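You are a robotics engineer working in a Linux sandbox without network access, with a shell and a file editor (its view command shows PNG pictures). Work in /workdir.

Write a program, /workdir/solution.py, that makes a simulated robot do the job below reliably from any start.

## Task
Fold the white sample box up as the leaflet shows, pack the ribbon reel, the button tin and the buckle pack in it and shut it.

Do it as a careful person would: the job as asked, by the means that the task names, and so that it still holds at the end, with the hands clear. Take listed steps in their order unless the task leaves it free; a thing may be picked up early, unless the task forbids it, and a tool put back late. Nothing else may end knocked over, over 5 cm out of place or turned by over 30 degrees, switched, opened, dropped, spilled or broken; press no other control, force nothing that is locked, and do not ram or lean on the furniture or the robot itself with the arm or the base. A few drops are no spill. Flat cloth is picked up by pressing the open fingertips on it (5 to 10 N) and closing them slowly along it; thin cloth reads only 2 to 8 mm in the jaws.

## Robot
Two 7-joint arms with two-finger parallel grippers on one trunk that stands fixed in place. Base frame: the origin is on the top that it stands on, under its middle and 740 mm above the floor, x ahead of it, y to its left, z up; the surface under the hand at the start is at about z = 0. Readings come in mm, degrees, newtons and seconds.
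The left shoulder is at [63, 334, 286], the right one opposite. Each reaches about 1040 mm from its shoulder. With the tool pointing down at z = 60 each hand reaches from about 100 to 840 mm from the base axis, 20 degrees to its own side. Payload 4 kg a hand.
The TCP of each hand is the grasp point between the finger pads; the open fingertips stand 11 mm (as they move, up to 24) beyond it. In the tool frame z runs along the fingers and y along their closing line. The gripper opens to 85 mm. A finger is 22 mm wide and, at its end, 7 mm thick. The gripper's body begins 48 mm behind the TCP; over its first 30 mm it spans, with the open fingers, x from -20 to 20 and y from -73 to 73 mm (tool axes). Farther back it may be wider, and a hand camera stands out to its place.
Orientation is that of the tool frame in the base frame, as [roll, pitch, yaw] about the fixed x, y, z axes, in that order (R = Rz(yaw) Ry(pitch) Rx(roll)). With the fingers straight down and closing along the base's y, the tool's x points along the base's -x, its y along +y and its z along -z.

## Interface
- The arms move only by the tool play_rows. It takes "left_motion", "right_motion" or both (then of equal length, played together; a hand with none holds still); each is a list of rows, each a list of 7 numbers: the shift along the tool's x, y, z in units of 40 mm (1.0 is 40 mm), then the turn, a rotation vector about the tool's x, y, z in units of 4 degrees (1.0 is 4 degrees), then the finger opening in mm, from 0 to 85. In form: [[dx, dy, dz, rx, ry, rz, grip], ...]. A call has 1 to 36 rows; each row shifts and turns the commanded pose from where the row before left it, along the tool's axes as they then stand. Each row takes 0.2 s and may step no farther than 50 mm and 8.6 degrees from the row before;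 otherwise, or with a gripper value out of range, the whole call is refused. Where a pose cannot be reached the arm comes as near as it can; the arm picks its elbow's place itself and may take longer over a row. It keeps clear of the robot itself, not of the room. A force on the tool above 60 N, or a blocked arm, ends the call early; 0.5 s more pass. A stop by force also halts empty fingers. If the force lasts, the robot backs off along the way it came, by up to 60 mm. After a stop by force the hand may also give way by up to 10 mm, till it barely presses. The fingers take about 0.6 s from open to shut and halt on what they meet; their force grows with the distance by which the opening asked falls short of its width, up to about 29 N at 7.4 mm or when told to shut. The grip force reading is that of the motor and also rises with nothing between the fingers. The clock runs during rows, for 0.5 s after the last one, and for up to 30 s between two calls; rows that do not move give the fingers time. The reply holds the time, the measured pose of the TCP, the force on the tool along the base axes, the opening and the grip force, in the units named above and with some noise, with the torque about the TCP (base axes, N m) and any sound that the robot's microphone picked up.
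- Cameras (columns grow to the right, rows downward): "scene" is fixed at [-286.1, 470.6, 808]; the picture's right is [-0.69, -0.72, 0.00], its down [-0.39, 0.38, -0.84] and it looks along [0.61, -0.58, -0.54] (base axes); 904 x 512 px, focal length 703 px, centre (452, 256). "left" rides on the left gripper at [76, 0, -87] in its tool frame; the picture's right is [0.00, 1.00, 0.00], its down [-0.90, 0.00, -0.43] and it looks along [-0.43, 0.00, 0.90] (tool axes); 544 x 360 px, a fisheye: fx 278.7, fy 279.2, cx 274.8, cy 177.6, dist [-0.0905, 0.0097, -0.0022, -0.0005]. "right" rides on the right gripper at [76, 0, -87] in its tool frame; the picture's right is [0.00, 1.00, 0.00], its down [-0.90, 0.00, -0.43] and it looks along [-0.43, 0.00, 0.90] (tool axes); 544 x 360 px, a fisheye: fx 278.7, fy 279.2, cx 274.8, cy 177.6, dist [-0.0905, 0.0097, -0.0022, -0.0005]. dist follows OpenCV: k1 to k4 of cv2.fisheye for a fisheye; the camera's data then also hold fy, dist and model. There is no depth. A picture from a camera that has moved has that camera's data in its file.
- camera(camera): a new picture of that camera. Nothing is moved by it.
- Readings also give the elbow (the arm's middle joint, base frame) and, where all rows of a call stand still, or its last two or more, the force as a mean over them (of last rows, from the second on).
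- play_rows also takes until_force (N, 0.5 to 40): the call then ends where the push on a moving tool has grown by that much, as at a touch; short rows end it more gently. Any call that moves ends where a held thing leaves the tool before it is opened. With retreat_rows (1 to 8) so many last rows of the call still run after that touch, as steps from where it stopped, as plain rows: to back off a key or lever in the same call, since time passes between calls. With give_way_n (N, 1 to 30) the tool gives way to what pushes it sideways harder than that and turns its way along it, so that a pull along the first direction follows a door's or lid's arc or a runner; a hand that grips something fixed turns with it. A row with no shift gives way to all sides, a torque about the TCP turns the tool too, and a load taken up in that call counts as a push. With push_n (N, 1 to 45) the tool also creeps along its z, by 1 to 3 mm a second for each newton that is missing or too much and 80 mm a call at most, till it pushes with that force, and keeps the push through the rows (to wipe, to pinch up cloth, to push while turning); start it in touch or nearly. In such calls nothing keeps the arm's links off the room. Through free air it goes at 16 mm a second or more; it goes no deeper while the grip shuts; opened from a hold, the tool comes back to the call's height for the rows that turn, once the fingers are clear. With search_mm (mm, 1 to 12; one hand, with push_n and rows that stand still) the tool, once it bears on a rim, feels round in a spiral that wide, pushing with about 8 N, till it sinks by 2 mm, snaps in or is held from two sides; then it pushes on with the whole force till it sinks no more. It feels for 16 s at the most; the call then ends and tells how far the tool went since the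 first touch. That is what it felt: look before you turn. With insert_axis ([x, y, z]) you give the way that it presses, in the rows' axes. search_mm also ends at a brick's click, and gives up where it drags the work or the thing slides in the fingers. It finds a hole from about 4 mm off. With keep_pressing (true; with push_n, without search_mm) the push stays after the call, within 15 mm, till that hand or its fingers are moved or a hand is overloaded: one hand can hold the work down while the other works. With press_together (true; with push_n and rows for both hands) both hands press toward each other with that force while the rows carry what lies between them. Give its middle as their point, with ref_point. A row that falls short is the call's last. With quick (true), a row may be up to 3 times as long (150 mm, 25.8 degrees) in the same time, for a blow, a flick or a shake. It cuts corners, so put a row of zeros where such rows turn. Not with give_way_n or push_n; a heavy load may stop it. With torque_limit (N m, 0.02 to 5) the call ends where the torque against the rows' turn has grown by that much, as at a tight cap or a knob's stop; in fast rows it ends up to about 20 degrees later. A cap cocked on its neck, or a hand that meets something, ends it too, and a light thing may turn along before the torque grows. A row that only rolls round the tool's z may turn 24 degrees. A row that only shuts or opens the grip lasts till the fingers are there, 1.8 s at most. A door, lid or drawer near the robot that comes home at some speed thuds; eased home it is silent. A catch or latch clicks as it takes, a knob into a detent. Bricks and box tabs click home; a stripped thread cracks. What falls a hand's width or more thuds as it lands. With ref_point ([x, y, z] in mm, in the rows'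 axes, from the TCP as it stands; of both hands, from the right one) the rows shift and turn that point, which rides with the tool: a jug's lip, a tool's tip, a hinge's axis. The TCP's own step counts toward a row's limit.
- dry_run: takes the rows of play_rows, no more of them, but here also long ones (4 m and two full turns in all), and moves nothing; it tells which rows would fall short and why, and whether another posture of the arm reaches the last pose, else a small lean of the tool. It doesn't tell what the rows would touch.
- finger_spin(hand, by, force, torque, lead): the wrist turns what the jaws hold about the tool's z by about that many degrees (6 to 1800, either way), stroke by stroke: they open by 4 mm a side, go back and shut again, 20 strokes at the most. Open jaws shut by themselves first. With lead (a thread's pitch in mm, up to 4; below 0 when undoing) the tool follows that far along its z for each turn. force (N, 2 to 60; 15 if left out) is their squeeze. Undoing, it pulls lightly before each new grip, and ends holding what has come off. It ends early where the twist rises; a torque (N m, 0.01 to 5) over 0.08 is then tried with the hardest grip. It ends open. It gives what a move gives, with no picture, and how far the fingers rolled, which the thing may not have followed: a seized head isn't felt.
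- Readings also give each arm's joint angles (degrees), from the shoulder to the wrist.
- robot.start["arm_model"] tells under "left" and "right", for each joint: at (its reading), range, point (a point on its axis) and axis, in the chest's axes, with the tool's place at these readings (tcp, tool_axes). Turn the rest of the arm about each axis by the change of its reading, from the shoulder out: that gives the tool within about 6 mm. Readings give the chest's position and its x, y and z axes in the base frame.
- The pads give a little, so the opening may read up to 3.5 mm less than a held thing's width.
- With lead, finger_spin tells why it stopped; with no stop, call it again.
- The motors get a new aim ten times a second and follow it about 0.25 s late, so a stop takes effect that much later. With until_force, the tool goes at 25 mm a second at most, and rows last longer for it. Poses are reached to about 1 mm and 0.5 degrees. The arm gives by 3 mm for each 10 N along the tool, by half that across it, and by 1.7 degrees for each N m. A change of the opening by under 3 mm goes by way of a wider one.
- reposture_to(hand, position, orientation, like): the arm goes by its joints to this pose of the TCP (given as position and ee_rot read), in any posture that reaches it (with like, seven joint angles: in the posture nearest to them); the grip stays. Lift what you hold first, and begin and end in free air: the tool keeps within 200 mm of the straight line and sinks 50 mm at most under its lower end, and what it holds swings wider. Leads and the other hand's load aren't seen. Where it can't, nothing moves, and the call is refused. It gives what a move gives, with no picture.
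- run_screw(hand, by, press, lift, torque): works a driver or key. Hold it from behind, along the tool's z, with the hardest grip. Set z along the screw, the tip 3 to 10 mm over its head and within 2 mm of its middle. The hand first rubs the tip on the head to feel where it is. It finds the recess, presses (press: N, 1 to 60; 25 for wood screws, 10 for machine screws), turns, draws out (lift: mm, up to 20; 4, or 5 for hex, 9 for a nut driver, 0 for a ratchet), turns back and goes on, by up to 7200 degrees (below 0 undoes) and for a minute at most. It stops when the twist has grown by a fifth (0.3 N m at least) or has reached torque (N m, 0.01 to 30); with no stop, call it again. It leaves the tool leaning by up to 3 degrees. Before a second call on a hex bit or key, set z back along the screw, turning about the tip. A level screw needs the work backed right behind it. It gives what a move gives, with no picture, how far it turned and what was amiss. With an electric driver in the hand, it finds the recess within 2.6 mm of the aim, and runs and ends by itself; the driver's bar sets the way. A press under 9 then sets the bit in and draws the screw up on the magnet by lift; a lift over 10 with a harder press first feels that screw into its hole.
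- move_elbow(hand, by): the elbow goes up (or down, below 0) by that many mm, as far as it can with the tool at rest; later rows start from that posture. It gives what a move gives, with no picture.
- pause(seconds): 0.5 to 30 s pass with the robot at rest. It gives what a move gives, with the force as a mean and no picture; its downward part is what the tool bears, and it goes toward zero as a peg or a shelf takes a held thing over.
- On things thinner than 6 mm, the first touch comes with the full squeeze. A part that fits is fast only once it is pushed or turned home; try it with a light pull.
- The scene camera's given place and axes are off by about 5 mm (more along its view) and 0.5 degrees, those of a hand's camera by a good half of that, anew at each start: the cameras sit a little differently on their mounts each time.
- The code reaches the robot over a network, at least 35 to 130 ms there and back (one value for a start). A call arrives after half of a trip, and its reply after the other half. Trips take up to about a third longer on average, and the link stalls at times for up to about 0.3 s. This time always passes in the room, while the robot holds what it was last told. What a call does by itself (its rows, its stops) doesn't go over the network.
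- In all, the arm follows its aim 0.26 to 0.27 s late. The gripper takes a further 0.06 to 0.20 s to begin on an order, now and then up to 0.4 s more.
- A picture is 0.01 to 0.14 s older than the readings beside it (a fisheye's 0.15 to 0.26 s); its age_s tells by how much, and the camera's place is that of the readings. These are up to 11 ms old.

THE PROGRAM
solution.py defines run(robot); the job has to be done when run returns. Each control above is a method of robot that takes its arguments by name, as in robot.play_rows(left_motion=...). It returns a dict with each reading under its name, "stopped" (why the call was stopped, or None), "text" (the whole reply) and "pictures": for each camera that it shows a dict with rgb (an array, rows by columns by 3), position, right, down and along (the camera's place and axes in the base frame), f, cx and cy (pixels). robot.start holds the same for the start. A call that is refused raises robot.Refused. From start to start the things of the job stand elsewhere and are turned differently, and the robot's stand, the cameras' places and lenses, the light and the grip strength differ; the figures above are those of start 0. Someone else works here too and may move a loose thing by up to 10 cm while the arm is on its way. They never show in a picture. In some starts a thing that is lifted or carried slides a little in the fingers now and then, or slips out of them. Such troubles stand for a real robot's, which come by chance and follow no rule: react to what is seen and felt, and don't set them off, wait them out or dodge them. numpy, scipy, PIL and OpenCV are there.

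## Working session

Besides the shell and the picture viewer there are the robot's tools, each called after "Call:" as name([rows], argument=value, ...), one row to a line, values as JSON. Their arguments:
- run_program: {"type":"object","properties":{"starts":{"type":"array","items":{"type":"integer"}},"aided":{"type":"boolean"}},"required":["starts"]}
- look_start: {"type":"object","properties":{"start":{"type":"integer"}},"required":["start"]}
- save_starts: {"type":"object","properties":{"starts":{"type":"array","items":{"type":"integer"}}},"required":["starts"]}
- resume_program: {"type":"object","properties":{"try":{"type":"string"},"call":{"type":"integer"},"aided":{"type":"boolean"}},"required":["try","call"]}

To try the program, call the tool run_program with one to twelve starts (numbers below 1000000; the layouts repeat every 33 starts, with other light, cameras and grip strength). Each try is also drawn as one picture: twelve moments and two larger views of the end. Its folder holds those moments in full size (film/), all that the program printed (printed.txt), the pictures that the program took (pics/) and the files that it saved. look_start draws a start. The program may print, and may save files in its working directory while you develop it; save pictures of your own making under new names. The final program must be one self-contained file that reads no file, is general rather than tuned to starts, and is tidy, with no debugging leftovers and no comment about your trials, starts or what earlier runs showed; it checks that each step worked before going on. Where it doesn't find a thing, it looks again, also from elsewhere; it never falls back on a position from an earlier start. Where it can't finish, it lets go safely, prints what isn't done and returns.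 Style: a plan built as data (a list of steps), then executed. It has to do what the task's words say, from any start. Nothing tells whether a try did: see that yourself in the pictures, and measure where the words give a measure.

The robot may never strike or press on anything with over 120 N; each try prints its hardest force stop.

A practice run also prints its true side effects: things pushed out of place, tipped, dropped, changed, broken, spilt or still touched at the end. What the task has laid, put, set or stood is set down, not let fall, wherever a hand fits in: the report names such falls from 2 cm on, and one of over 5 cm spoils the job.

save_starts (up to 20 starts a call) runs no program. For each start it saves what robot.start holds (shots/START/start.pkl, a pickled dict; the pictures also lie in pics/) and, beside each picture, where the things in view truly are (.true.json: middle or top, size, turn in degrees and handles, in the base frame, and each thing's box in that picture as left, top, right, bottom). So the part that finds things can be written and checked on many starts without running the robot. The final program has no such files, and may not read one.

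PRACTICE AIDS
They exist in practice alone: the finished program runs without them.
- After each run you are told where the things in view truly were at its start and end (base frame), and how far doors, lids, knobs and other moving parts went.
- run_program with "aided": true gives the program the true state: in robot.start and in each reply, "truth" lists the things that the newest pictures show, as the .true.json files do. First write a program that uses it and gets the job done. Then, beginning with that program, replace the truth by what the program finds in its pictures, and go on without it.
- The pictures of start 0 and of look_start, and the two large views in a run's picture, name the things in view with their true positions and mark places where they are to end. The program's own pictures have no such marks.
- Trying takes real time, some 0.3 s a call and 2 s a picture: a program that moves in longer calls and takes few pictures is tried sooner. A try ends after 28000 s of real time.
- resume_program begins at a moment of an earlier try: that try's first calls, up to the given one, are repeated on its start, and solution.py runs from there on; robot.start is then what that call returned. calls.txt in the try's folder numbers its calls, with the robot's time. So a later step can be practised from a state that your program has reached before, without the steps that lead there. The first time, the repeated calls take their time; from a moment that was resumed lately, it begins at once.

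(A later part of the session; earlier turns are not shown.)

```bash
cd /workdir/dev; wc a_core.py d_sight.py b_ways.py e_plan.py f_job.py z_dev.py; cat f_job.py
```

```text
   547   3028  23645 a_core.py
   379   2580  21080 d_sight.py
   230   1937  12443 b_ways.py
   254   1804  13495 e_plan.py
   630   3283  29690 f_job.py
   157   1037   9663 z_dev.py
  2197  13669 110016 total


# ---------------------------------------------------------------- the job

class Moved(Exception):
    """Something is not where it was; the step has to be thought over."""


def posed(frame, run, by=np.zeros(3)):
    """Poses of a frame that lies on the table, in the base frame."""
    return [(place(frame, p) + by, spin(frame[2]) @ R, gap) for p, R, gap in run]


def way_start(frame, way):
    return posed(frame, [way.start])[0]


class Job:
    def __init__(self, robot):
        self.arms, self.sight, self.room = Arms(robot), Sight(), None
        self.angles, self.loose, self.packed, self.fallen = {}, {}, {}, set()
        self.held, self.tried, self.origin, self.placed, self.states = None, None, None, False, ()

    @property
    def box(self):
        return self.sight.box

    def run_of(self, way, *names, by=np.zeros(3)):
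        return posed(self.box, [pose for name in names for pose in way.runs[name]], by)

    def toward(self, direction):
        return spin(self.box[2]) @ direction

    def obstacles(self, but=None):
        """Points of the card and of the trimmings that lie about."""
        return np.vstack([place(self.box, card_points(self.angles))]
                         + [thing_points(name, *where) for name, where in self.loose.items() if name != but])

    # ------------------------------------------------------------ looking

    def views(self, cameras=CAMERAS):
        time.sleep(0.4)
        return [View(camera, self.arms.picture(camera), self.arms.balls()) for camera in cameras]

    def look_round(self, radius, height, rolls):
        """Views from high up, all round each hand."""
        arms, views = self.arms, []
        for hand in HANDS:
            here = arms.chart(hand)
            up = np.r_[here[:2], max(here[2], 690), here[3:]]
            arms.play(hand, arms.thin_out(hand, [here, up, vec(here[0], radius, height, 0, 0, here[5])]))
        for hand in HANDS:
            for roll in rolls if arms.chart(hand)[5] < 0 else rolls[::-1]:
                arms.play(hand, arms.thin_out(hand, [arms.chart(hand), np.r_[arms.chart(hand)[:5], roll]]))
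                views += self.views([hand])
        return views + self.views(["scene"])

    def survey(self):
        """Finds the table and what is on it."""
        sight, views = self.sight, []
        for look in ((380, 750, (-120, 0, 120)), (420, 690, (-160, -60, 60, 160))):
            views += self.look_round(*look)
            sight.learn_table_colour(views)
            table, table_score = sight.find_table(views)
            blank, blank_score = sight.find_blank(views, table)
            sight.expect_box(blank, 10)
            sight.fit(views)
            leaflet, leaflet_score = sight.find_leaflet(views, table)
            things = {name: sight.find_thing(views, name, table, 750, BOARD_HEIGHT) for name in THINGS}
            if table_score > 0.25 and min(blank_score, leaflet_score) > 0.6 and min(s for _, s in things.values()) > 0.35:
                break
        else:
            raise Trouble("the box, the leaflet or a trimming is not to be seen")
        table[2] += 180 * (cos(leaflet[2] - table[2]) < 0)
        board, _ = sight.find_board(views, np.mean([pose for pose, _ in things.values()], 0))
        self.room = sight.room = Room(table, leaflet, board, sight.find_clutter(views, table, board))
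        self.loose = {name: (pose, BOARD_HEIGHT) for name, (pose, _) in things.items()}

    def expect(self, pose, doubt, angles):
        self.sight.expect_box(pose, doubt)
        for name, angle in angles.items():
            self.sight.expect_angle(name, angle, 12 if angle < -20 else 4)

    def fit(self, views, doubt):
        """Fits the box and its springy creases to the views.  Gives how well it fits, and the creases' angles."""
        sight = self.sight
        angles = self.angles | sight.likeliest(views, self.states)
        self.expect(self.box, doubt, angles)
        share, count = sight.fit(views)
        return share * (count > 30), angles

    def recognise(self, views, doubt, span):
        """Fits the box where it should be and, unless that fits very well, within span of there.  A poorer fit
        will do where the box seems not to have moved; with none, all stays as it was."""
        sight, fits = self.sight, []
        self.expect(self.box, doubt, self.angles)
        state, spread = sight.state.copy(), sight.spread.copy()
        for reach in (0, 15, span):
            if reach:
                sight.search(views, reach)
            share, angles = self.fit(views, 5 if reach else doubt)
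            stayed = np.linalg.norm((self.box - state[:3]) * vec(1, 1, 3)) < 2 * doubt
            fits.append((share + 0.03 * (not reach), share > (0.4 if stayed else 0.52), angles, sight.state, sight.spread))
            sight.state, sight.spread = state.copy(), spread.copy()
            if share > 0.72:
                break
        _, enough, *estimate = max(fits, key=lambda fit: fit[0])
        if enough:
            self.angles, sight.state, sight.spread = estimate
        return enough

    def locate(self, doubt=4):
        """Measures where the box is from where the hands are."""
        if not self.recognise(self.views(), doubt, 30 if self.held else 120):
            raise Trouble("the box is not to be seen as it should be")

    def confirm(self):
        """Looks at the box once more before a hand goes down to it."""
        before = self.box
        self.locate()
        if np.linalg.norm((self.box - before) * vec(1, 1, 4)) > 18:
            raise Moved

    def check(self, step, felt):
        """Looks whether the card stands as the step should leave it.  If it was felt to bend, less will do."""
        views, undone = self.views(), {name: self.angles.get(name, 0) for name in step.result}
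        if self.sight.favours(views, step.result, undone) < (-0.5 if felt else 0.1):
            raise Trouble(f"the {step.name} has not stayed where it should")
        self.angles.update(step.result)
        self.recognise(views, 4, 30)

    def overview(self, middle):
        """Views of a place from both hands, held high over it as far as they get there."""
        self.let_go()
        views = []
        for hand in HANDS:
            self.park(hand, facing=middle)
            views += self.views([hand])
        return views + self.views(["scene"])

    def find_box(self):
        """Looks for the box from above, in ever wider bounds and with other guesses at its lid.  Tells whether it was seen."""
        known = self.angles
        for span in (120, 120, 300):
            views = self.overview(self.box)
            for guess in [{}] + [state for state in self.states if "lid" in state][15::18]:
                self.angles = known | guess
                if self.recognise(views, 8, span):
                    return True
        self.angles = known
        return False

    def find_thing(self, name, views, span):
        """Measures anew where a trimming lies and tells whether it was seen.  One that fell may lie upside down."""
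        for by_colour in (True, False) if name in self.fallen else (True,):
            pose, base = self.loose[name]
            for _ in range(2):
                pose, score = self.sight.find_thing(views, name, pose, span, base, by_colour)
                assumed, base = base, self.ground_at(pose)
                if score < 0.35 or base == assumed:
                    break
            if score >= 0.35:
                self.loose[name] = pose, base
                return True
        return False

    def ground_at(self, pose):
        point = pose * vec(1, 1, 0)
        if oblong_distance(BOARD, unplace(self.room.board, point)) < 0:
            return BOARD_HEIGHT
        return CARD if oblong_distance(PANELS["floor"][3], unplace(self.box, point)) < 0 else 0.0

    # ------------------------------------------------------------ getting about

    def go(self, hand, p, R, gap, margin=22):
        """Brings a hand to a pose through free air."""
        arms = self.arms
        for behind in (0, 0, 100):
            route = arms.route(hand, p, R, gap, self.room, self.obstacles(arms.carried), margin, behind)
            if route:
                break
            if not (self.held and self.held[0] != hand):
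                direct = arms.thin_out(hand, [arms.chart(hand), to_chart(hand, p[None], R[None])[0]])
                self.park(other(hand), arm_balls(hand, [(*pose, gap) for pose in direct[::-3]]))
        else:
            raise Trouble(f"there is no free path for the {hand} hand")
        if not arms.travel(hand, [(*pose, gap) for pose in route]):
            raise Trouble(f"the {hand} hand was stopped on its way")
        arms.reach(hand, p, R, 3)

    def hover(self, hand, pose, up=90, margin=22):
        """Brings a hand as far above a pose as it gets with ease, for its camera to look."""
        p, R, gap = pose
        others = self.arms.centres(other(hand))
        ways = [Way((up - h) / 25, at=[(p + h * Z, R, gap)]) for h in np.linspace(0, up, 4)]
        free = [way.start for _, way, balls in rate(hand, ways, np.zeros(3), self.room)
                if ball_gap(balls, ARM_RADII, others, ARM_RADII)[0] > 25]
        self.go(hand, *(free[0] if free else pose), margin)

    def park(self, hand, keep_off=np.zeros((0, 3)), facing=None):
        """Takes a hand up, out of the way of the other arm and of these balls, or to where it sees a place."""
        arms = self.arms
        here = arms.chart(hand)
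        rolls = [np.clip(here[5], -120, 120)] if facing is None else (-135, -45, 45, 135)
        C = np.array(list(product(range(-160, 161, 10), (300, 380, 460, 540), (610, 700), [0], [0], rolls)))
        P, R = from_chart(hand, C)
        joints, elbow, _ = posture(hand, P, R)
        balls = arm_centres(hand, hand_centres(P, R, arms.gap[hand]), elbow)
        others = np.vstack([arms.centres(other(hand))[0], keep_off.reshape(-1, 3)])
        cost = (np.linalg.norm((C - here) * CHART_SCALE, axis=1) / 200 + shortfall(joints, 30)
                + shortfall(self.room.clearance(balls) - 25, 40) + 3 * shortfall(ball_gap(balls, ARM_RADII, others, ARM_RADII) - 30, 110))
        if facing is not None:
            cost += np.linalg.norm((P - 170 * R[:, :, 0] - facing)[:, :2], axis=1) / 25 + arms.random.uniform(0, 3, len(C))
        for i in np.argsort(cost)[:8]:
            route = np.isfinite(cost[i]) and arms.route(hand, P[i], R[i], arms.gap[hand], self.room, self.obstacles())
            if route and arms.travel(hand, route):
                return

    def make_room(self, hand, poses, also=np.zeros((0, 3))):
        """Parks the other hand if it is where this one has to go, or where the box will pass."""
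        balls, others = arm_balls(hand, poses), self.arms.centres(other(hand))
        if ball_gap(others, ARM_RADII, balls, ARM_RADII)[0] < 60 or len(also) and ball_gap(others, ARM_RADII, also, [0])[0] < 40:
            self.park(other(hand), balls)

    def let_go(self):
        """The pressing hand aims well below the table, so it rises straight until it is free."""
        if self.held:
            hand, self.held = self.held[0], None
            p, R = self.arms.pose(hand)
            self.arms.shift(hand, 38 * Z)
            self.arms.play(hand, [(p - 45 * R[:, 2], R)])

    def come_down(self, hand, way):
        """Puts the shut fingers on the card."""
        self.hover(hand, way_start(self.box, way), 60)
        self.confirm()
        above, (p, R, _) = self.run_of(way, "down")
        self.arms.move(hand, [above])
        self.arms.reach(hand, p + 12 * Z, R, 1.5)
        if not self.arms.touch(hand, -20 * Z) or abs(self.arms.pose(hand)[0][2] - p[2]) > 6:
            raise Trouble("the card is not felt where it should be")
        self.held = hand, way

    def hold(self, hand, way, force):
        """Presses the card down and keeps it so."""
        arms = self.arms
        if self.held == (hand, way):
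            return
        self.let_go()
        self.make_room(hand, self.run_of(way, "down"))
        self.come_down(hand, way)
        for force in (force, 0.75 * force, 0.55 * force):
            blocked = arms.stay(hand, 4, push=-force * Z, keep_pressing=True)
            for _ in range(3):
                aside = arms.force(hand) * vec(1, 1, 0)
                if not blocked and np.linalg.norm(aside) > 2.5:
                    blocked = arms.shift(hand, 0.6 * aside, push=-force * Z, keep_pressing=True)
            if not blocked:
                return
            way.cost += 1
        raise Trouble("the box can't be held down")

    def begin(self, step, force=38):
        """Picks the hands and a way, holds the box down and brings the working hand to the way's start."""
        _, hand, way, hold = choose(step, self.box, self.room, self.held)
        self.tried = hold
        self.hold(other(hand), hold, force)
        self.hover(hand, way_start(self.box, way))
        self.confirm()
        self.tried = way
        if not self.arms.can_follow(hand, self.run_of(way, *way.runs)):
            raise Trouble(f"the {hand} hand would fall short")
        self.arms.move(hand, [way_start(self.box, way)])
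        return hand, way

    # ------------------------------------------------------------ sliding the box

    def slide(self, legs):
        arms = self.arms
        self.let_go()
        for hand, grip, path in legs:
            swept = place_each(path, raised(self.angles)[::5]).reshape(-1, 3)
            self.make_room(hand, [posed(pose, grip.runs["down"])[k] for pose in path for k in (0, 1)], swept)
            if grip.start[2] == 0:
                self.drag(hand, grip, path)
                return
            self.hover(hand, way_start(self.box, grip))
            self.confirm()
            above, at = self.run_of(grip, "down")
            arms.reach(hand, *above[:2], 1.5)
            if arms.play(hand, [at], until_force=5):
                raise Trouble("the fingers don't get round the wall")
            if not 0.8 < arms.close(hand) < 16:
                raise Trouble("the wall is not in the fingers")
            fading = np.clip(1 - np.arange(len(path)) / min(4, len(path) - 1), 0, 1)
            path = path + fading[:, None] * (self.box - path[0])
            for part in np.array_split(path[1:], len(path) // 12 + 1):
                poses = [(*posed(pose, grip.runs["down"])[1][:2], 0) for pose in part]
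                stopped = arms.play(hand, poses)
                p, R = arms.pose(hand)
                yaw = part[-1, 2] + wrap(bearing((R @ grip.R[-1].T)[:, 0]) - part[-1, 2])
                self.sight.expect_box(p * vec(1, 1, 0) - spin(yaw) @ grip.P[-1] * vec(1, 1, 0) + yaw * Z, 5)
                if stopped or np.linalg.norm(arms.force(hand)[:2]) > 10:
                    raise Trouble("the box catches on something")
            arms.set_gap(hand, 30)
            arms.shift(hand, 60 * Z)
            self.locate(6)

    def drag(self, hand, grip, path):
        """Moves the flat blank by pressing on it; it follows the finger by about three quarters."""
        self.come_down(hand, grip)
        self.arms.stay(hand, 3, push=-22 * Z)
        for move in np.diff(path, axis=0):
            self.arms.shift(hand, move / 0.77, step=10, push=-22 * Z)
        self.let_go()
        self.sight.expect_box(self.box + path[-1] - path[0], 10)
        self.find_box()

    def next_step(self, todo):
        """The easiest of the steps that are due; where none is easy, the box is slid to a better place."""
        for step in todo:
            if step.action == "pack" and not step.ways:
                self.plan_packing(step, todo)
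        for _ in range(4):
            due = [step for step in todo if step.stage == todo[0].stage]
            costs = [choose(step, self.box, self.room, self.held)[0] + 2 * step.troubles for step in due]
            step, walls = due[int(np.argmin(costs))], bool(wall_ways(self.angles))
            cost = min(costs) - 2 * step.troubles
            if walls and not self.placed:
                cost = max(choose(later, self.box, self.room, roughly=True)[0] for later in todo)
            self.placed = walls
            if cost < (5 if walls else 8):
                return step
            legs = best_slide(todo, self.box, self.angles, self.room, self.arms.random)
            if legs:
                self.slide(legs)
            elif np.isfinite(min(costs)):
                return step
        raise Trouble("the hands can't get at the box")

    # ------------------------------------------------------------ folding

    def lift_edge(self, hand, way, inward, force):
        """Presses a fingertip against a flat panel's edge and slowly carries it up by friction.  Gives how far
        off its expected place the edge was."""
        arms, inward = self.arms, self.toward(inward)
        arms.reach(hand, *self.run_of(way, "near")[-1][:2])
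        arms.touch(hand, -7 * Z, 2)
        arms.shift(hand, 12 * inward - 1.2 * Z, step=5)
        for _ in range(5):
            felt = arms.force(hand)
            missing = force + felt @ inward
            if missing < 2.5 and felt[2] > 1.5:
                break
            arms.shift(hand, min(missing / 2, 5) * inward + np.clip(felt[2] - 4, -3, 6) / 3.3 * Z)
        off = arms.pose(hand)[0] - self.run_of(way, "lift")[0][0]
        arms.move(hand, self.run_of(way, "lift", by=off + 1.5 * Z)[1:], step=3)
        return off * vec(1, 1, 0)

    def let_set(self, hand, way, step, seconds=3):
        """Keeps a crease bent until it has set, then lets it spring back and looks at it."""
        felt = np.linalg.norm(self.arms.pause(hand, seconds)) > 1
        self.arms.move(hand, self.run_of(way, "away"))
        self.check(step, felt)

    def fold(self, step):
        """Bends a panel well past upright, as it springs back."""
        hand, way = self.begin(step)
        off = self.lift_edge(hand, way, -PANELS[step.name][2], 14)
        self.arms.pause(hand, 2)
        for run in ("off", "beside"):
            self.arms.move(hand, self.run_of(way, run))
        self.arms.move(hand, self.run_of(way, "under", by=off / 2) + self.run_of(way, "over"))
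        self.arms.move(hand, self.run_of(way, "over")[-1:])
        self.let_set(hand, way, step, 4)

    def tuck_in(self, step):
        arms = self.arms
        hand, way = self.begin(step)
        arms.move(hand, self.run_of(way, "near", "sweep"))
        felt = np.linalg.norm(arms.pause(hand, 3)[:2]) > 0.28
        arms.move(hand, self.run_of(way, "away"))
        self.check(step, felt)

    def curl(self, step):
        """Bends the front wall's lower crease first and its top one next, so that the inner one won't take all the bend."""
        arms = self.arms
        hand, way = self.begin(step)
        for force in (14, 9, 15, 9):
            if self.angles.get("front", 0) < 12:
                self.lift_edge(hand, way, Y, force)
                self.angles["front"] = 17 * (np.linalg.norm(arms.pause(hand, 3)) > 1)
                arms.move(hand, self.run_of(way, "down"))
                self.locate()
        if self.angles["front"] < 12:
            raise Trouble("the front wall's edge keeps slipping off the finger")
        arms.move(hand, self.run_of(way, "curl")[:1] * 3 + self.run_of(way, "curl"))
        self.let_set(hand, way, step, 4)

    def lock(self, step):
        """Rolls the inner wall over the ears and presses it home till its two tabs click into the floor."""
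        arms = self.arms
        hand, way = self.begin(step)
        arms.clicks = 0
        state = "standing" if self.angles["front"] > 80 else "sprung" if self.angles["inner"] else "curled"
        stopped = arms.play(hand, self.run_of(way, state, "down"), until_force=28)
        self.angles["inner"] = 0 if stopped and state == "sprung" else 35
        if stopped or arms.play(hand, self.run_of(way, "pinch"), step=4) or arms.close(hand) > 28:
            raise Trouble("the inner wall does not go down")
        for _ in range(4):
            if arms.reply[hand + "_finger_gap"] > 11.5:
                arms.shift(hand, self.toward(-6 * Y), step=2)
        if arms.reply[hand + "_finger_gap"] > 13:
            raise Trouble("the inner wall does not go home")
        arms.set_gap(hand, 30)
        arms.shift(hand, 50 * Z)
        for pose in self.run_of(way, "top"):
            arms.move(hand, [pose] * 3)
            arms.touch(hand, -15 * Z, 3)
            arms.stay(hand, 8, push=-22 * Z)
            arms.shift(hand, 20 * Z)
            if arms.clicks > 1:
                break
        arms.shift(hand, 40 * Z)
        self.check(step, arms.clicks > 0)

    def swing_up(self, step):
        """Bends the back wall up, with the lid."""
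        arms = self.arms
        hand, way = self.begin(step, 22)
        arms.move(hand, self.run_of(way, "near"))
        arms.move(hand, self.run_of(way, "grip") * 2)
        if not 0.8 < arms.close(hand) < 8:
            raise Trouble("the lid's flap is not in the fingers")
        arms.move(hand, self.run_of(way, "swing"))
        self.let_set(hand, way, step)

    def shut(self, step):
        """One hand pushes the lid over near its hinge; the other one holds the box and leads the flap in."""
        arms = self.arms
        hand, way = self.begin(step, 20)
        arms.move(hand, self.run_of(way, "near", "up"), step=25)
        if arms.force(other(hand))[2] < 6:
            raise Trouble("the box has slipped from under the holding hand")
        self.angles.update(back=40, lid=20)
        if arms.play(hand, self.run_of(way, "over"), until_force=8):
            raise Trouble("the lid catches on something")
        self.angles.update(back=50, lid=50)
        (helper, guide), self.held = self.held, None
        arms.move(helper, self.run_of(guide, "ready"))
        arms.move(hand, self.run_of(way, "lower"))
        arms.move(helper, self.run_of(guide, "guide"))
        for pose in self.run_of(way, "tuck"):
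            arms.play(hand, [pose], until_force=10)
        arms.move(helper, self.run_of(guide, "ready")[-1:])
        for pose in self.run_of(way, "home"):
            arms.play(hand, [pose], until_force=10)
        arms.pause(hand, 5)
        arms.shift(hand, 40 * Z)
        self.make_room(hand, self.run_of(way, "front"))
        p, R, _ = self.run_of(way, "front")[0]
        arms.move(hand, [(p + 40 * Z, R)])
        arms.touch(hand, -46 * Z, 2)
        proud = arms.pose(hand)[0][2] - p[2]
        arms.shift(hand, 50 * Z)
        if proud > 4:
            raise Trouble("the lid has not gone home")
        self.angles.update(step.result)
        if not self.find_box() or min(self.angles["back"], self.angles["lid"]) < 80:
            raise Trouble("the lid is not seen to stay shut")

    # ------------------------------------------------------------ packing

    def plan_packing(self, step, todo):
        """The ways to pack a thing, with the box and the other things as they will be by then."""
        earlier = [s for s in todo if s.stage < step.stage]
        angles = self.angles | {name: a for s in earlier for name, a in s.result.items()}
        packed = self.packed | {s.name: np.r_[SLOTS[s.name][:2], 90] for s in earlier if s.name in SLOTS}
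        card = np.vstack([raised(angles)] + [thing_points(name, pose, CARD) for name, pose in packed.items()])
        around = [thing_points(name, *where) for name, where in self.loose.items() if name != step.name and name not in packed]
        around = np.vstack([*around, place(self.box, raised(self.angles)) if not earlier else [-1000 * Z]])
        step.ways = carry_ways(step.name, *self.loose[step.name], around, card, self.room)

    def pick_up(self, hand, name, pick):
        arms = self.arms
        before = self.loose[name][0]
        self.make_room(hand, posed(before, pick.runs["down"]))
        self.hover(hand, way_start(before, pick), 30)
        if not self.find_thing(name, self.views([hand]), 130):
            raise Trouble(f"the {name} is not where it was")
        pose = self.loose[name][0]
        pose[2] = before[2] + (pose[2] - before[2] + 90) % 180 - 90
        if np.linalg.norm((pose - before) * vec(1, 1, 1.5)) > 15:
            raise Moved
        above, (p, R, _) = run = posed(pose, pick.runs["down"])
        arms.move(hand, [above])
        arms.reach(hand, p + 28 * Z, R)
        if arms.play(hand, [(p, R)], until_force=4) and arms.pose(hand)[0][2] > p[2] + 4:
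            raise Trouble(f"the fingers don't get round the {name}")
        if min(abs(2 * THINGS[name].max(0) - 1.5 - arms.close(hand))) > 5:
            raise Trouble(f"the {name} is not in the fingers")
        arms.carried, self.origin = name, (hand, run)
        arms.shift(hand, 75 * Z, step=25)

    def feel_load(self, hand):
        """Makes sure that the hand still has what it picked up."""
        arms, name = self.arms, self.arms.carried
        if name and arms.reply[hand + "_finger_gap"] < 30:
            arms.carried, below = None, arms.pose(hand)[0] * vec(1, 1, 0)
            self.loose[name] = below, self.ground_at(below)
            self.fallen.add(name)
            raise Trouble(f"the {name} slipped from the fingers")

    def carry_over(self, hand, run):
        self.feel_load(hand)
        self.make_room(hand, run)
        try:
            self.hover(hand, (*run[0][:2], 0.0), 30, 40)
        finally:
            self.feel_load(hand)

    def set_down(self, hand, run):
        """Lets go of what a hand carries only once it is felt to rest."""
        arms = self.arms
        above, (p, R, gap) = run
        try:
            arms.move(hand, [above[:2]])
            arms.reach(hand, p + 22 * Z, R, 1.5)
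            if not arms.touch(hand, -30 * Z, 2):
                raise Trouble(f"the {arms.carried} does not come to rest")
        finally:
            self.feel_load(hand)
        arms.set_gap(hand, gap)
        arms.carried = None
        arms.shift(hand, 90 * Z, step=25)

    def seek(self, name):
        """Looks for a thing from higher up, in ever wider bounds."""
        for span in (150, 400, 800):
            if self.find_thing(name, self.overview(self.loose[name][0]), span):
                return
        raise Trouble(f"the {name} is not to be seen")

    def pack(self, step):
        name = step.name
        self.let_go()
        _, hand, way, _ = choose(step, self.box, self.room)
        step.ways = ()
        self.pick_up(hand, name, way.pick)
        self.carry_over(hand, self.run_of(way, "down"))
        self.locate()
        self.set_down(hand, self.run_of(way, "down"))
        self.loose[name] = np.r_[place(self.box, SLOTS[name])[:2], self.box[2] + 90], CARD
        self.find_thing(name, self.views([hand]), 60)
        if not self.count_as_packed(name):
            raise Trouble(f"the {name} is not in the box")

    def count_as_packed(self, name):
        """Takes a thing off the list of loose ones, if it lies in the box."""
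        if name in self.loose and self.loose[name][1] == CARD:
            pose, _ = self.loose.pop(name)
            self.packed[name] = np.r_[unplace(self.box, pose * vec(1, 1, 0))[:2], pose[2] - self.box[2]]
        return name in self.packed

    # ------------------------------------------------------------ the whole

    def release(self):
        """Puts back what a hand carries, and takes both hands off the box."""
        arms = self.arms
        if arms.carried:
            self.carry_over(*self.origin)
            self.set_down(*self.origin)
        for hand in HANDS:
            if self.held and self.held[0] == hand:
                continue
            if arms.reply[hand + "_finger_gap"] > arms.gap[hand] + 0.8:
                arms.set_gap(hand, min(arms.reply[hand + "_finger_gap"] + 20, 85))
            arms.shift(hand, np.clip(110 - arms.pose(hand)[0][2], 0, 80) * Z)
        self.let_go()

    def start_afresh(self, step):
        self.release()
        self.find_box()
        if step.name in self.loose:
            step.ways = ()
            self.seek(step.name)

    def work_through(self, todo):
        """Takes the steps off the list as they get done."""
        self.survey()
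        setbacks, upset = 0, None
        while todo:
            step, self.tried = todo[0], None
            try:
                if upset:
                    self.start_afresh(upset)
                step = self.next_step(todo)
                self.states = step.states
                getattr(self, step.action)(step)
                todo.remove(step)
                upset = None
            except (Moved, Trouble) as trouble:
                setbacks, upset = setbacks + 1, step
                step.troubles += isinstance(trouble, Trouble)
                if self.tried and isinstance(trouble, Trouble):
                    self.tried.cost += 1.5
                if step.troubles > 2 and self.count_as_packed(step.name):
                    print(f"The {step.name} fell over the box and is left as it lies: {trouble}.")
                    todo.remove(step)
                elif step.troubles > 5 or setbacks > 30:
                    raise Trouble(str(trouble) or "things keep moving")

    def withdraw(self):
        if self.room:
            self.release()
            for hand in HANDS:
                self.park(hand)


def run(robot):
    job, todo = Job(robot), make_plan()
    try:
        job.work_through(todo)
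        print("The box is folded, packed and shut.")
    except (Trouble, robot.Refused) as trouble:
        print(f"Stopped: {trouble}.  Not done: {', '.join(map(str, todo))}.")
    try:
        job.withdraw()
    except (Trouble, robot.Refused) as trouble:
        print(f"The hands are not clear: {trouble}.")
```

```bash
cd /workdir/dev; cat b_ways.py
```

```text
# ---------------------------------------------------------------- ways to do a stroke

class Way:
    """One way to do a stroke: named runs of poses (p, R, gap) in the box frame, and what speaks against it."""

    def __init__(self, cost, hands=HANDS, pick=None, **runs):
        self.cost, self.hands, self.pick, self.runs = cost, hands, pick, runs
        poses = [pose for run in runs.values() for pose in run[:-1:3] + run[-1:]]
        self.start = poses[0]
        self.P, self.R, gaps = (np.array(column) for column in zip(*poses))
        self.centres = hand_centres(self.P, self.R, gaps)


class Finger:
    """The part of a hand that pushes toward a side: the pad of one finger, or the narrow side of the shut fingers."""

    def __init__(self, toward, roll, back=0, gap=0, side=0, foremost=False):
        self.gap = float(gap)
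        self.R = turn(toward * side) @ turn(np.cross(toward, Z) * back) @ downward(bearing(toward) + roll)
        ahead = toward @ self.R
        if roll % 180:
            edge = [(x, (1 if foremost else -1) * np.sign(ahead[1]) * gap / 2, tip_length(gap)) for x in (-11, 11)]
        else:
            edge = [(11 * np.sign(ahead[0]), y, tip_length(gap)) for y in (-7, 7)]
        edge = np.array(edge) @ self.R.T
        self.reach = edge.mean(0)
        self.reach[2] = edge[:, 2].min()

    def at(self, point):
        return point - self.reach, self.R, self.gap


def lowest_tip(R, gap):
    """How far the fingertips reach below the TCP."""
    return -min((R @ vec(x, y, tip_length(gap)))[2] for x in (-11, 11) for y in (-gap / 2 - 7, gap / 2 + 7))


def clear_of(ways, card, margin=4, skip=0):
    """The ways whose hand, but for its first balls, keeps off these points."""
    tree = cKDTree(card)
    return [w for w in ways if (tree.query(w.centres[:, skip:])[0] - HAND_RADII[skip:]).min() > margin]


def swung(outward, angle):
    return cos(angle) * outward + sin(angle) * Z


def on_panel(crease, outward, angle, radius):
    """A point on the back of a panel that is bent up by angle."""
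    return crease + radius * swung(outward, angle) + CARD / 2 * swung(outward, angle - 90)


def hold_ways(points, leans=(0, 12, 24, 36)):
    """Ways to press on the card with the shut fingers."""
    ways = []
    for lean in leans:
        for toward in np.arange(0, 360, 30) if lean else [0]:
            for roll in np.arange(0, 360, 45):
                R = downward(toward + roll, lean * heading(toward))
                back = lowest_tip(R, 0) * Z - R[:, 2] * vec(24, 24, 0)
                ways += [Way(lean / 20, down=[(p + back - h * R[:, 2], R, 0.0) for h in (40, 0)]) for p in points]
    return ways


def lift_runs(finger, crease, outward, width, arc):
    """Down beside a flat panel's edge, against it, and up with it; arc lists angles and how far to press in at each."""
    foot = crease * vec(1, 1, 0) + width * outward
    return dict(near=[finger.at(foot + 12 * outward + 25 * Z), finger.at(foot + 7 * outward + 4 * Z)],
                lift=[finger.at(crease + (width - by) * swung(outward, a) - CARD / 2 * Z) for a, by in [(0, 0), *arc]])


def fold_ways(name, places, up_to):
    """Ways to lift a flat panel by its edge, to get under it where it has sprung back to, and to bend it over."""
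    _, middle, outward, outline = PANELS[name]
    width = ((outline - middle[:2]) @ outward[:2]).max()
    ways = []
    for shift, roll in product(places, (90, -90)):
        crease = middle + CARD / 2 * Z + shift * np.cross(Z, outward)
        wide, narrow = Finger(-outward, roll, 4.5, 60), Finger(-outward, roll, 10, 36)
        off, *beside = [wide.at(crease + (width + by) * swung(outward, a)) for a, by in ((52, 14), (28, 10), (2, 8))]
        under = [wide.at(crease + (width * cos(a) - 1) * outward + max(width * sin(a) - 15, 1.5) * Z) for a in (22, 33, 46, 60, 80)]
        over = [narrow.at(on_panel(crease, outward, a, width - 11)) for a in np.r_[95:up_to - 4:10, up_to]]
        away = over[-2::-2] + [(over[0][0] + 30 * Z + 10 * outward, *over[0][1:])]
        ways.append(Way(0, **lift_runs(wide, crease, outward, width, [(13, 0.7), (26, 1.3), (39, 2), (52, 2)]),
                        off=[off], beside=beside, under=under, over=over, away=away))
    return ways


def ear_ways(name):
    """Ways to sweep an ear of a standing side round to the inside."""
    side, _, end, _ = PANELS[name]
    outward = PANELS[side][2]
    hinge = (HALF_W - 0.7) * outward + EAR_Y * end
    angles = np.r_[-60:148:15, 148, 123, 98, 80, 65]
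    heights = np.r_[np.interp(angles[:-4], (0, 60, 110, 148), (12, 14, 28, 17)), 12, 10, 8, 7]
    ways = []
    for yaw in np.arange(0, 360, 45):
        R = downward(yaw)
        corners = np.array([(x, y, 0) for x in (-11, 11) for y in (-9, 9)]) @ R.T
        sweep = []
        for a, height, radius in zip(angles, heights, np.interp(angles, (60, 105), (45, 38))):
            lengthwise, ahead = cos(a) * end - sin(a) * outward, -cos(a) * outward - sin(a) * end
            point = hinge + radius * lengthwise - (CARD / 2 + (corners @ ahead).max()) * ahead
            sweep.append((point + (height + 24) * Z, R, 0.0))
        near = [(sweep[0][0] + 8 * outward - 10 * end + h * Z, R, 0.0) for h in (50, 0)]
        ways.append(Way(0, near=near, sweep=sweep[:-4], away=sweep[-4:] + [(sweep[-1][0] + 60 * Z, R, 0.0)]))
    return ways


def front_run(x, roll, points, foremost=True):
    """Poses in which a pad is at points (y, z, lean back, gap) before or behind the front wall."""
    return [Finger(Y, roll, back, gap, foremost=foremost).at(vec(x, y, z)) for y, z, back, gap in points]


def curl_ways():
    """Ways to lift the front wall by its far edge, to stand it up against the ears and to bend its top over them."""
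    ways = []
    for x, roll in product((0, -20, 20), (90, -90)):
        def run(back, gap, *points):
            return front_run(x, roll, [(y, z, back, gap) for y, z in points], False)
        ways.append(Way(
            abs(x) / 20, above=run(4.5, 60, (-209, 100)),
            **lift_runs(Finger(Y, roll, 4.5, 60), vec(x, -HALF_D, CARD / 2), -Y, -HALF_D - INNER_END,
                        [(6, 0.6), (12, 1.2), (19, 1.9), (25, 2.5), (31, 3), (37, 3.5), (44, 2), (50, 0)]),
            down=run(4.5, 60, (-184, 57), (-209, 46), (-209, 130)),
            curl=run(10, 0, (-225, 100), (-215, 6), (-194, 6), (-188, 23), (-179, 40), (-167, 56), (-154, 71), (-138, 83),
                     (-118, 89), (-96, 92), (-72, 91), (-60, 82), (-53, 69), (-50, 55), (-50, 48)),
            away=run(10, 0, (-53, 69), (-72, 93), (-108, 115), (-150, 130))))
    return ways


def lock_ways():
    """Ways to roll the inner wall down between the fingers, to pinch it home by its very edge and to press its
    tabs in.  The runs that lead to the pinch start from a wall that is curled, that has sprung open again, or that stands."""
    ways = []
    for x, roll in product((0, -20, 20), (90, -90)):
        def run(*points, foremost=True):
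            return front_run(x, roll, points, foremost)
        ways.append(Way(
            abs(x) / 20,
            curled=run((-150, 115, 10, 50), (-135, 80, 10, 50), (-112, 84, 12, 50), (-94, 87, 15, 50), (-72, 86, 20, 50),
                       (-58, 78, 20, 50), (-49, 68, 20, 50), (-45, 56, 20, 50), (-46, 46, 18, 46), (-49, 36, 14, 42),
                       (-51, 24, 9, 39)),
            sprung=run((-140, 90, 25, 46), (-128, 40, 25, 46), (-108, 44, 25, 46), (-90, 46, 22, 46), (-88, 44, 8, 42),
                       (-88, 32, 0, 36), (-88, 20, 0, 36), foremost=False),
            standing=run((-53, 80, 0, 36), (-53, 20, 0, 36)),
            down=run((-53, 13, 4, 36), (-53, 2, 2, 36)),
            pinch=run(*[(gap - 89.5, 3, 2, gap) for gap in (30, 24, 18, 12)], (-84, 3, 2, 0)),
            top=[front_run(at, roll, [(-79, 64, 0, 0)])[0] for at in (x, -45, 45)]))
    return ways


BACK_CREASE, LID_HINGE = vec(0, HALF_D, CARD / 2), vec(0, HALF_D, CARD / 2 + WALL)
LID_LENGTH = FLAP_Y - LID_Y


def swing_ways():
    """Ways to take the lid by its flap and to swing it up.  The pull keeps the lid's own crease straight, and
    the hand tilts along so that the flap keeps its bend."""
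    ways = []
    for x, yaw, side, most in product((0, -40, 40), (0, 180), (0, -20, 20), (42, 32, 22)):
        def arc(angles, gap, by=np.zeros(3)):
            tilts = turn(np.outer(np.minimum(angles, most), X))
            return [(BACK_CREASE + x * X + (WALL + LID_LENGTH + 1.5) * swung(Y, a) + by + 16 * tilt[:, 2] - 24 * R[:, 2], R, float(gap))
                    for a, tilt, R in zip(angles, tilts, tilts @ downward(yaw, side * X))]
        ways.append(Way(abs(side) / 20 + (42 - most) / 7, near=arc([0], 60, vec(0, 5, 130)) + arc([0], 60, 5 * Y), grip=arc([0], 0),
                        swing=arc(np.linspace(7, 66, 10), 0), away=arc((55, 45), 0) + arc([45] * 5, 60) + arc([45], 60, 50 * Z)))
    return ways


def push_ways():
    """Ways to get behind the open lid and to push it over.  The back wall has to stand before the lid bends,
    so the hand leans back, raises the lid clear of its own body and goes round the hinge to that wall."""
    ways = []
    for x, side, lean in product((0, -45, 45), (0, -15, 15, -30, 30), (40, 30)):
        def finger(angle):
            return Finger(-Y, 180, np.interp(angle, (10, 50, 100, 140), (10, lean, lean, 10)), side=side)

        def behind(angle, by=-2 * Y):
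            end = BACK_CREASE + x * X + (WALL + LID_LENGTH + CARD / 2) * swung(Y, angle)
            return finger(angle).at(end + 25 * unit(finger(angle).R[:, 2] * vec(0, 1, 1)) + by)

        def on_lid(*points, share=1.0):
            return [finger(a).at(on_panel(BACK_CREASE + x * X + WALL * swung(Y, min(share * a, 90)), Y, a, r)) for a, r in points]
        level = 90 - lean
        up = [behind(a) for a in np.linspace(10, level - 3, 6)]
        up += on_lid((level + 10, 138), (level + 21, 125), (level + 29, 70), (level + 29, 25), share=0.75)
        up += [finger(90).at(on_panel(BACK_CREASE + x * X, Y, a, r)) for a, r in ((48, 64), (32, 56), (32, 42), (50, 42), (70, 42), (90, 42))]
        ways.append(Way(
            (abs(side) + 40 - lean) / 20, near=[behind(10, vec(0, 25, 110)), behind(10, vec(0, 25, 0))], up=up,
            over=on_lid((90, -9), (92, 20), (100, 40), *[(a, 43) for a in (110, 120, 130, 138, 145)]),
            lower=on_lid((152, 44), (158, 45)), tuck=on_lid((163, 46), (167, 46), (171, 46)),
            home=on_lid((176, 46), (181, 46)), front=on_lid((180, 130))))
    return ways


def guide_ways():
    """Ways to hold the box by the top of its front wall, and then to set the fingers' side just beyond that
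    wall's inner edge, where it leads the flap in as a shoehorn would."""
    ways = []
    for x, (roll, back), side in product((0, -35, 35), ((180, 25), (180, 35), (0, 35)), (0, -20, 20)):
        R, finger = Finger(Y, roll, back, side=side).R, Finger(Y, roll, 8, side=side)
        hold = vec(x, -83, WALL + CARD + lowest_tip(R, 0)) - R[:, 2] * vec(24, 24, 0)
        ways.append(Way((back - 25 + abs(side)) / 20 + (roll == 0), down=[(hold - h * R[:, 2], R, 0.0) for h in (40, 0)],
                        ready=[(hold + by, R, 0.0) for by in (vec(0, -2, 12), vec(0, -30, 25))] + [finger.at(vec(x, -125, 70))],
                        guide=[finger.at(vec(x, y, z)) for y, z in ((-108, 77), (-95, 71), (-84, 65), (-74, 61))]))
    return ways


def grip_way(middle, yaw, lean, gap, cost=0.0, **options):
    """Down round a low thing whose underside is at middle; the tool leans about its closing line."""
    R = downward(yaw, lean * heading(yaw))
    p = middle + 16 * Z
    p = p + R[:, 2] * (middle[2] + 3 + lowest_tip(R, gap - 16) - p[2]) / R[2, 2]
    return Way(cost, down=[(p + 70 * Z, R, float(gap)), (p, R, float(gap))], **options)


def wall_ways(angles):
    """Ways to take the box by a standing wall."""
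    ways = []
    for name in ("left side", "right side", "front"):
        _, middle, outward, _ = PANELS[name]
        lengthwise = np.cross(Z, outward)
        for shift, roll, lean in product((0, -45, 45), (0, 180), (0, -25, 25)) if angles.get(name, 0) > 70 else ():
            R = downward(bearing(lengthwise) + roll, lean * lengthwise)
            p = middle - 3.4 * outward * (name == "front") + shift * lengthwise + 28 * Z - 24 * R[:, 2]
            ways.append(Way(abs(lean) / 25 + abs(shift) / 90, down=[(p + 55 * Z, R, 30.0), (p, R, 30.0)]))
    return ways
```

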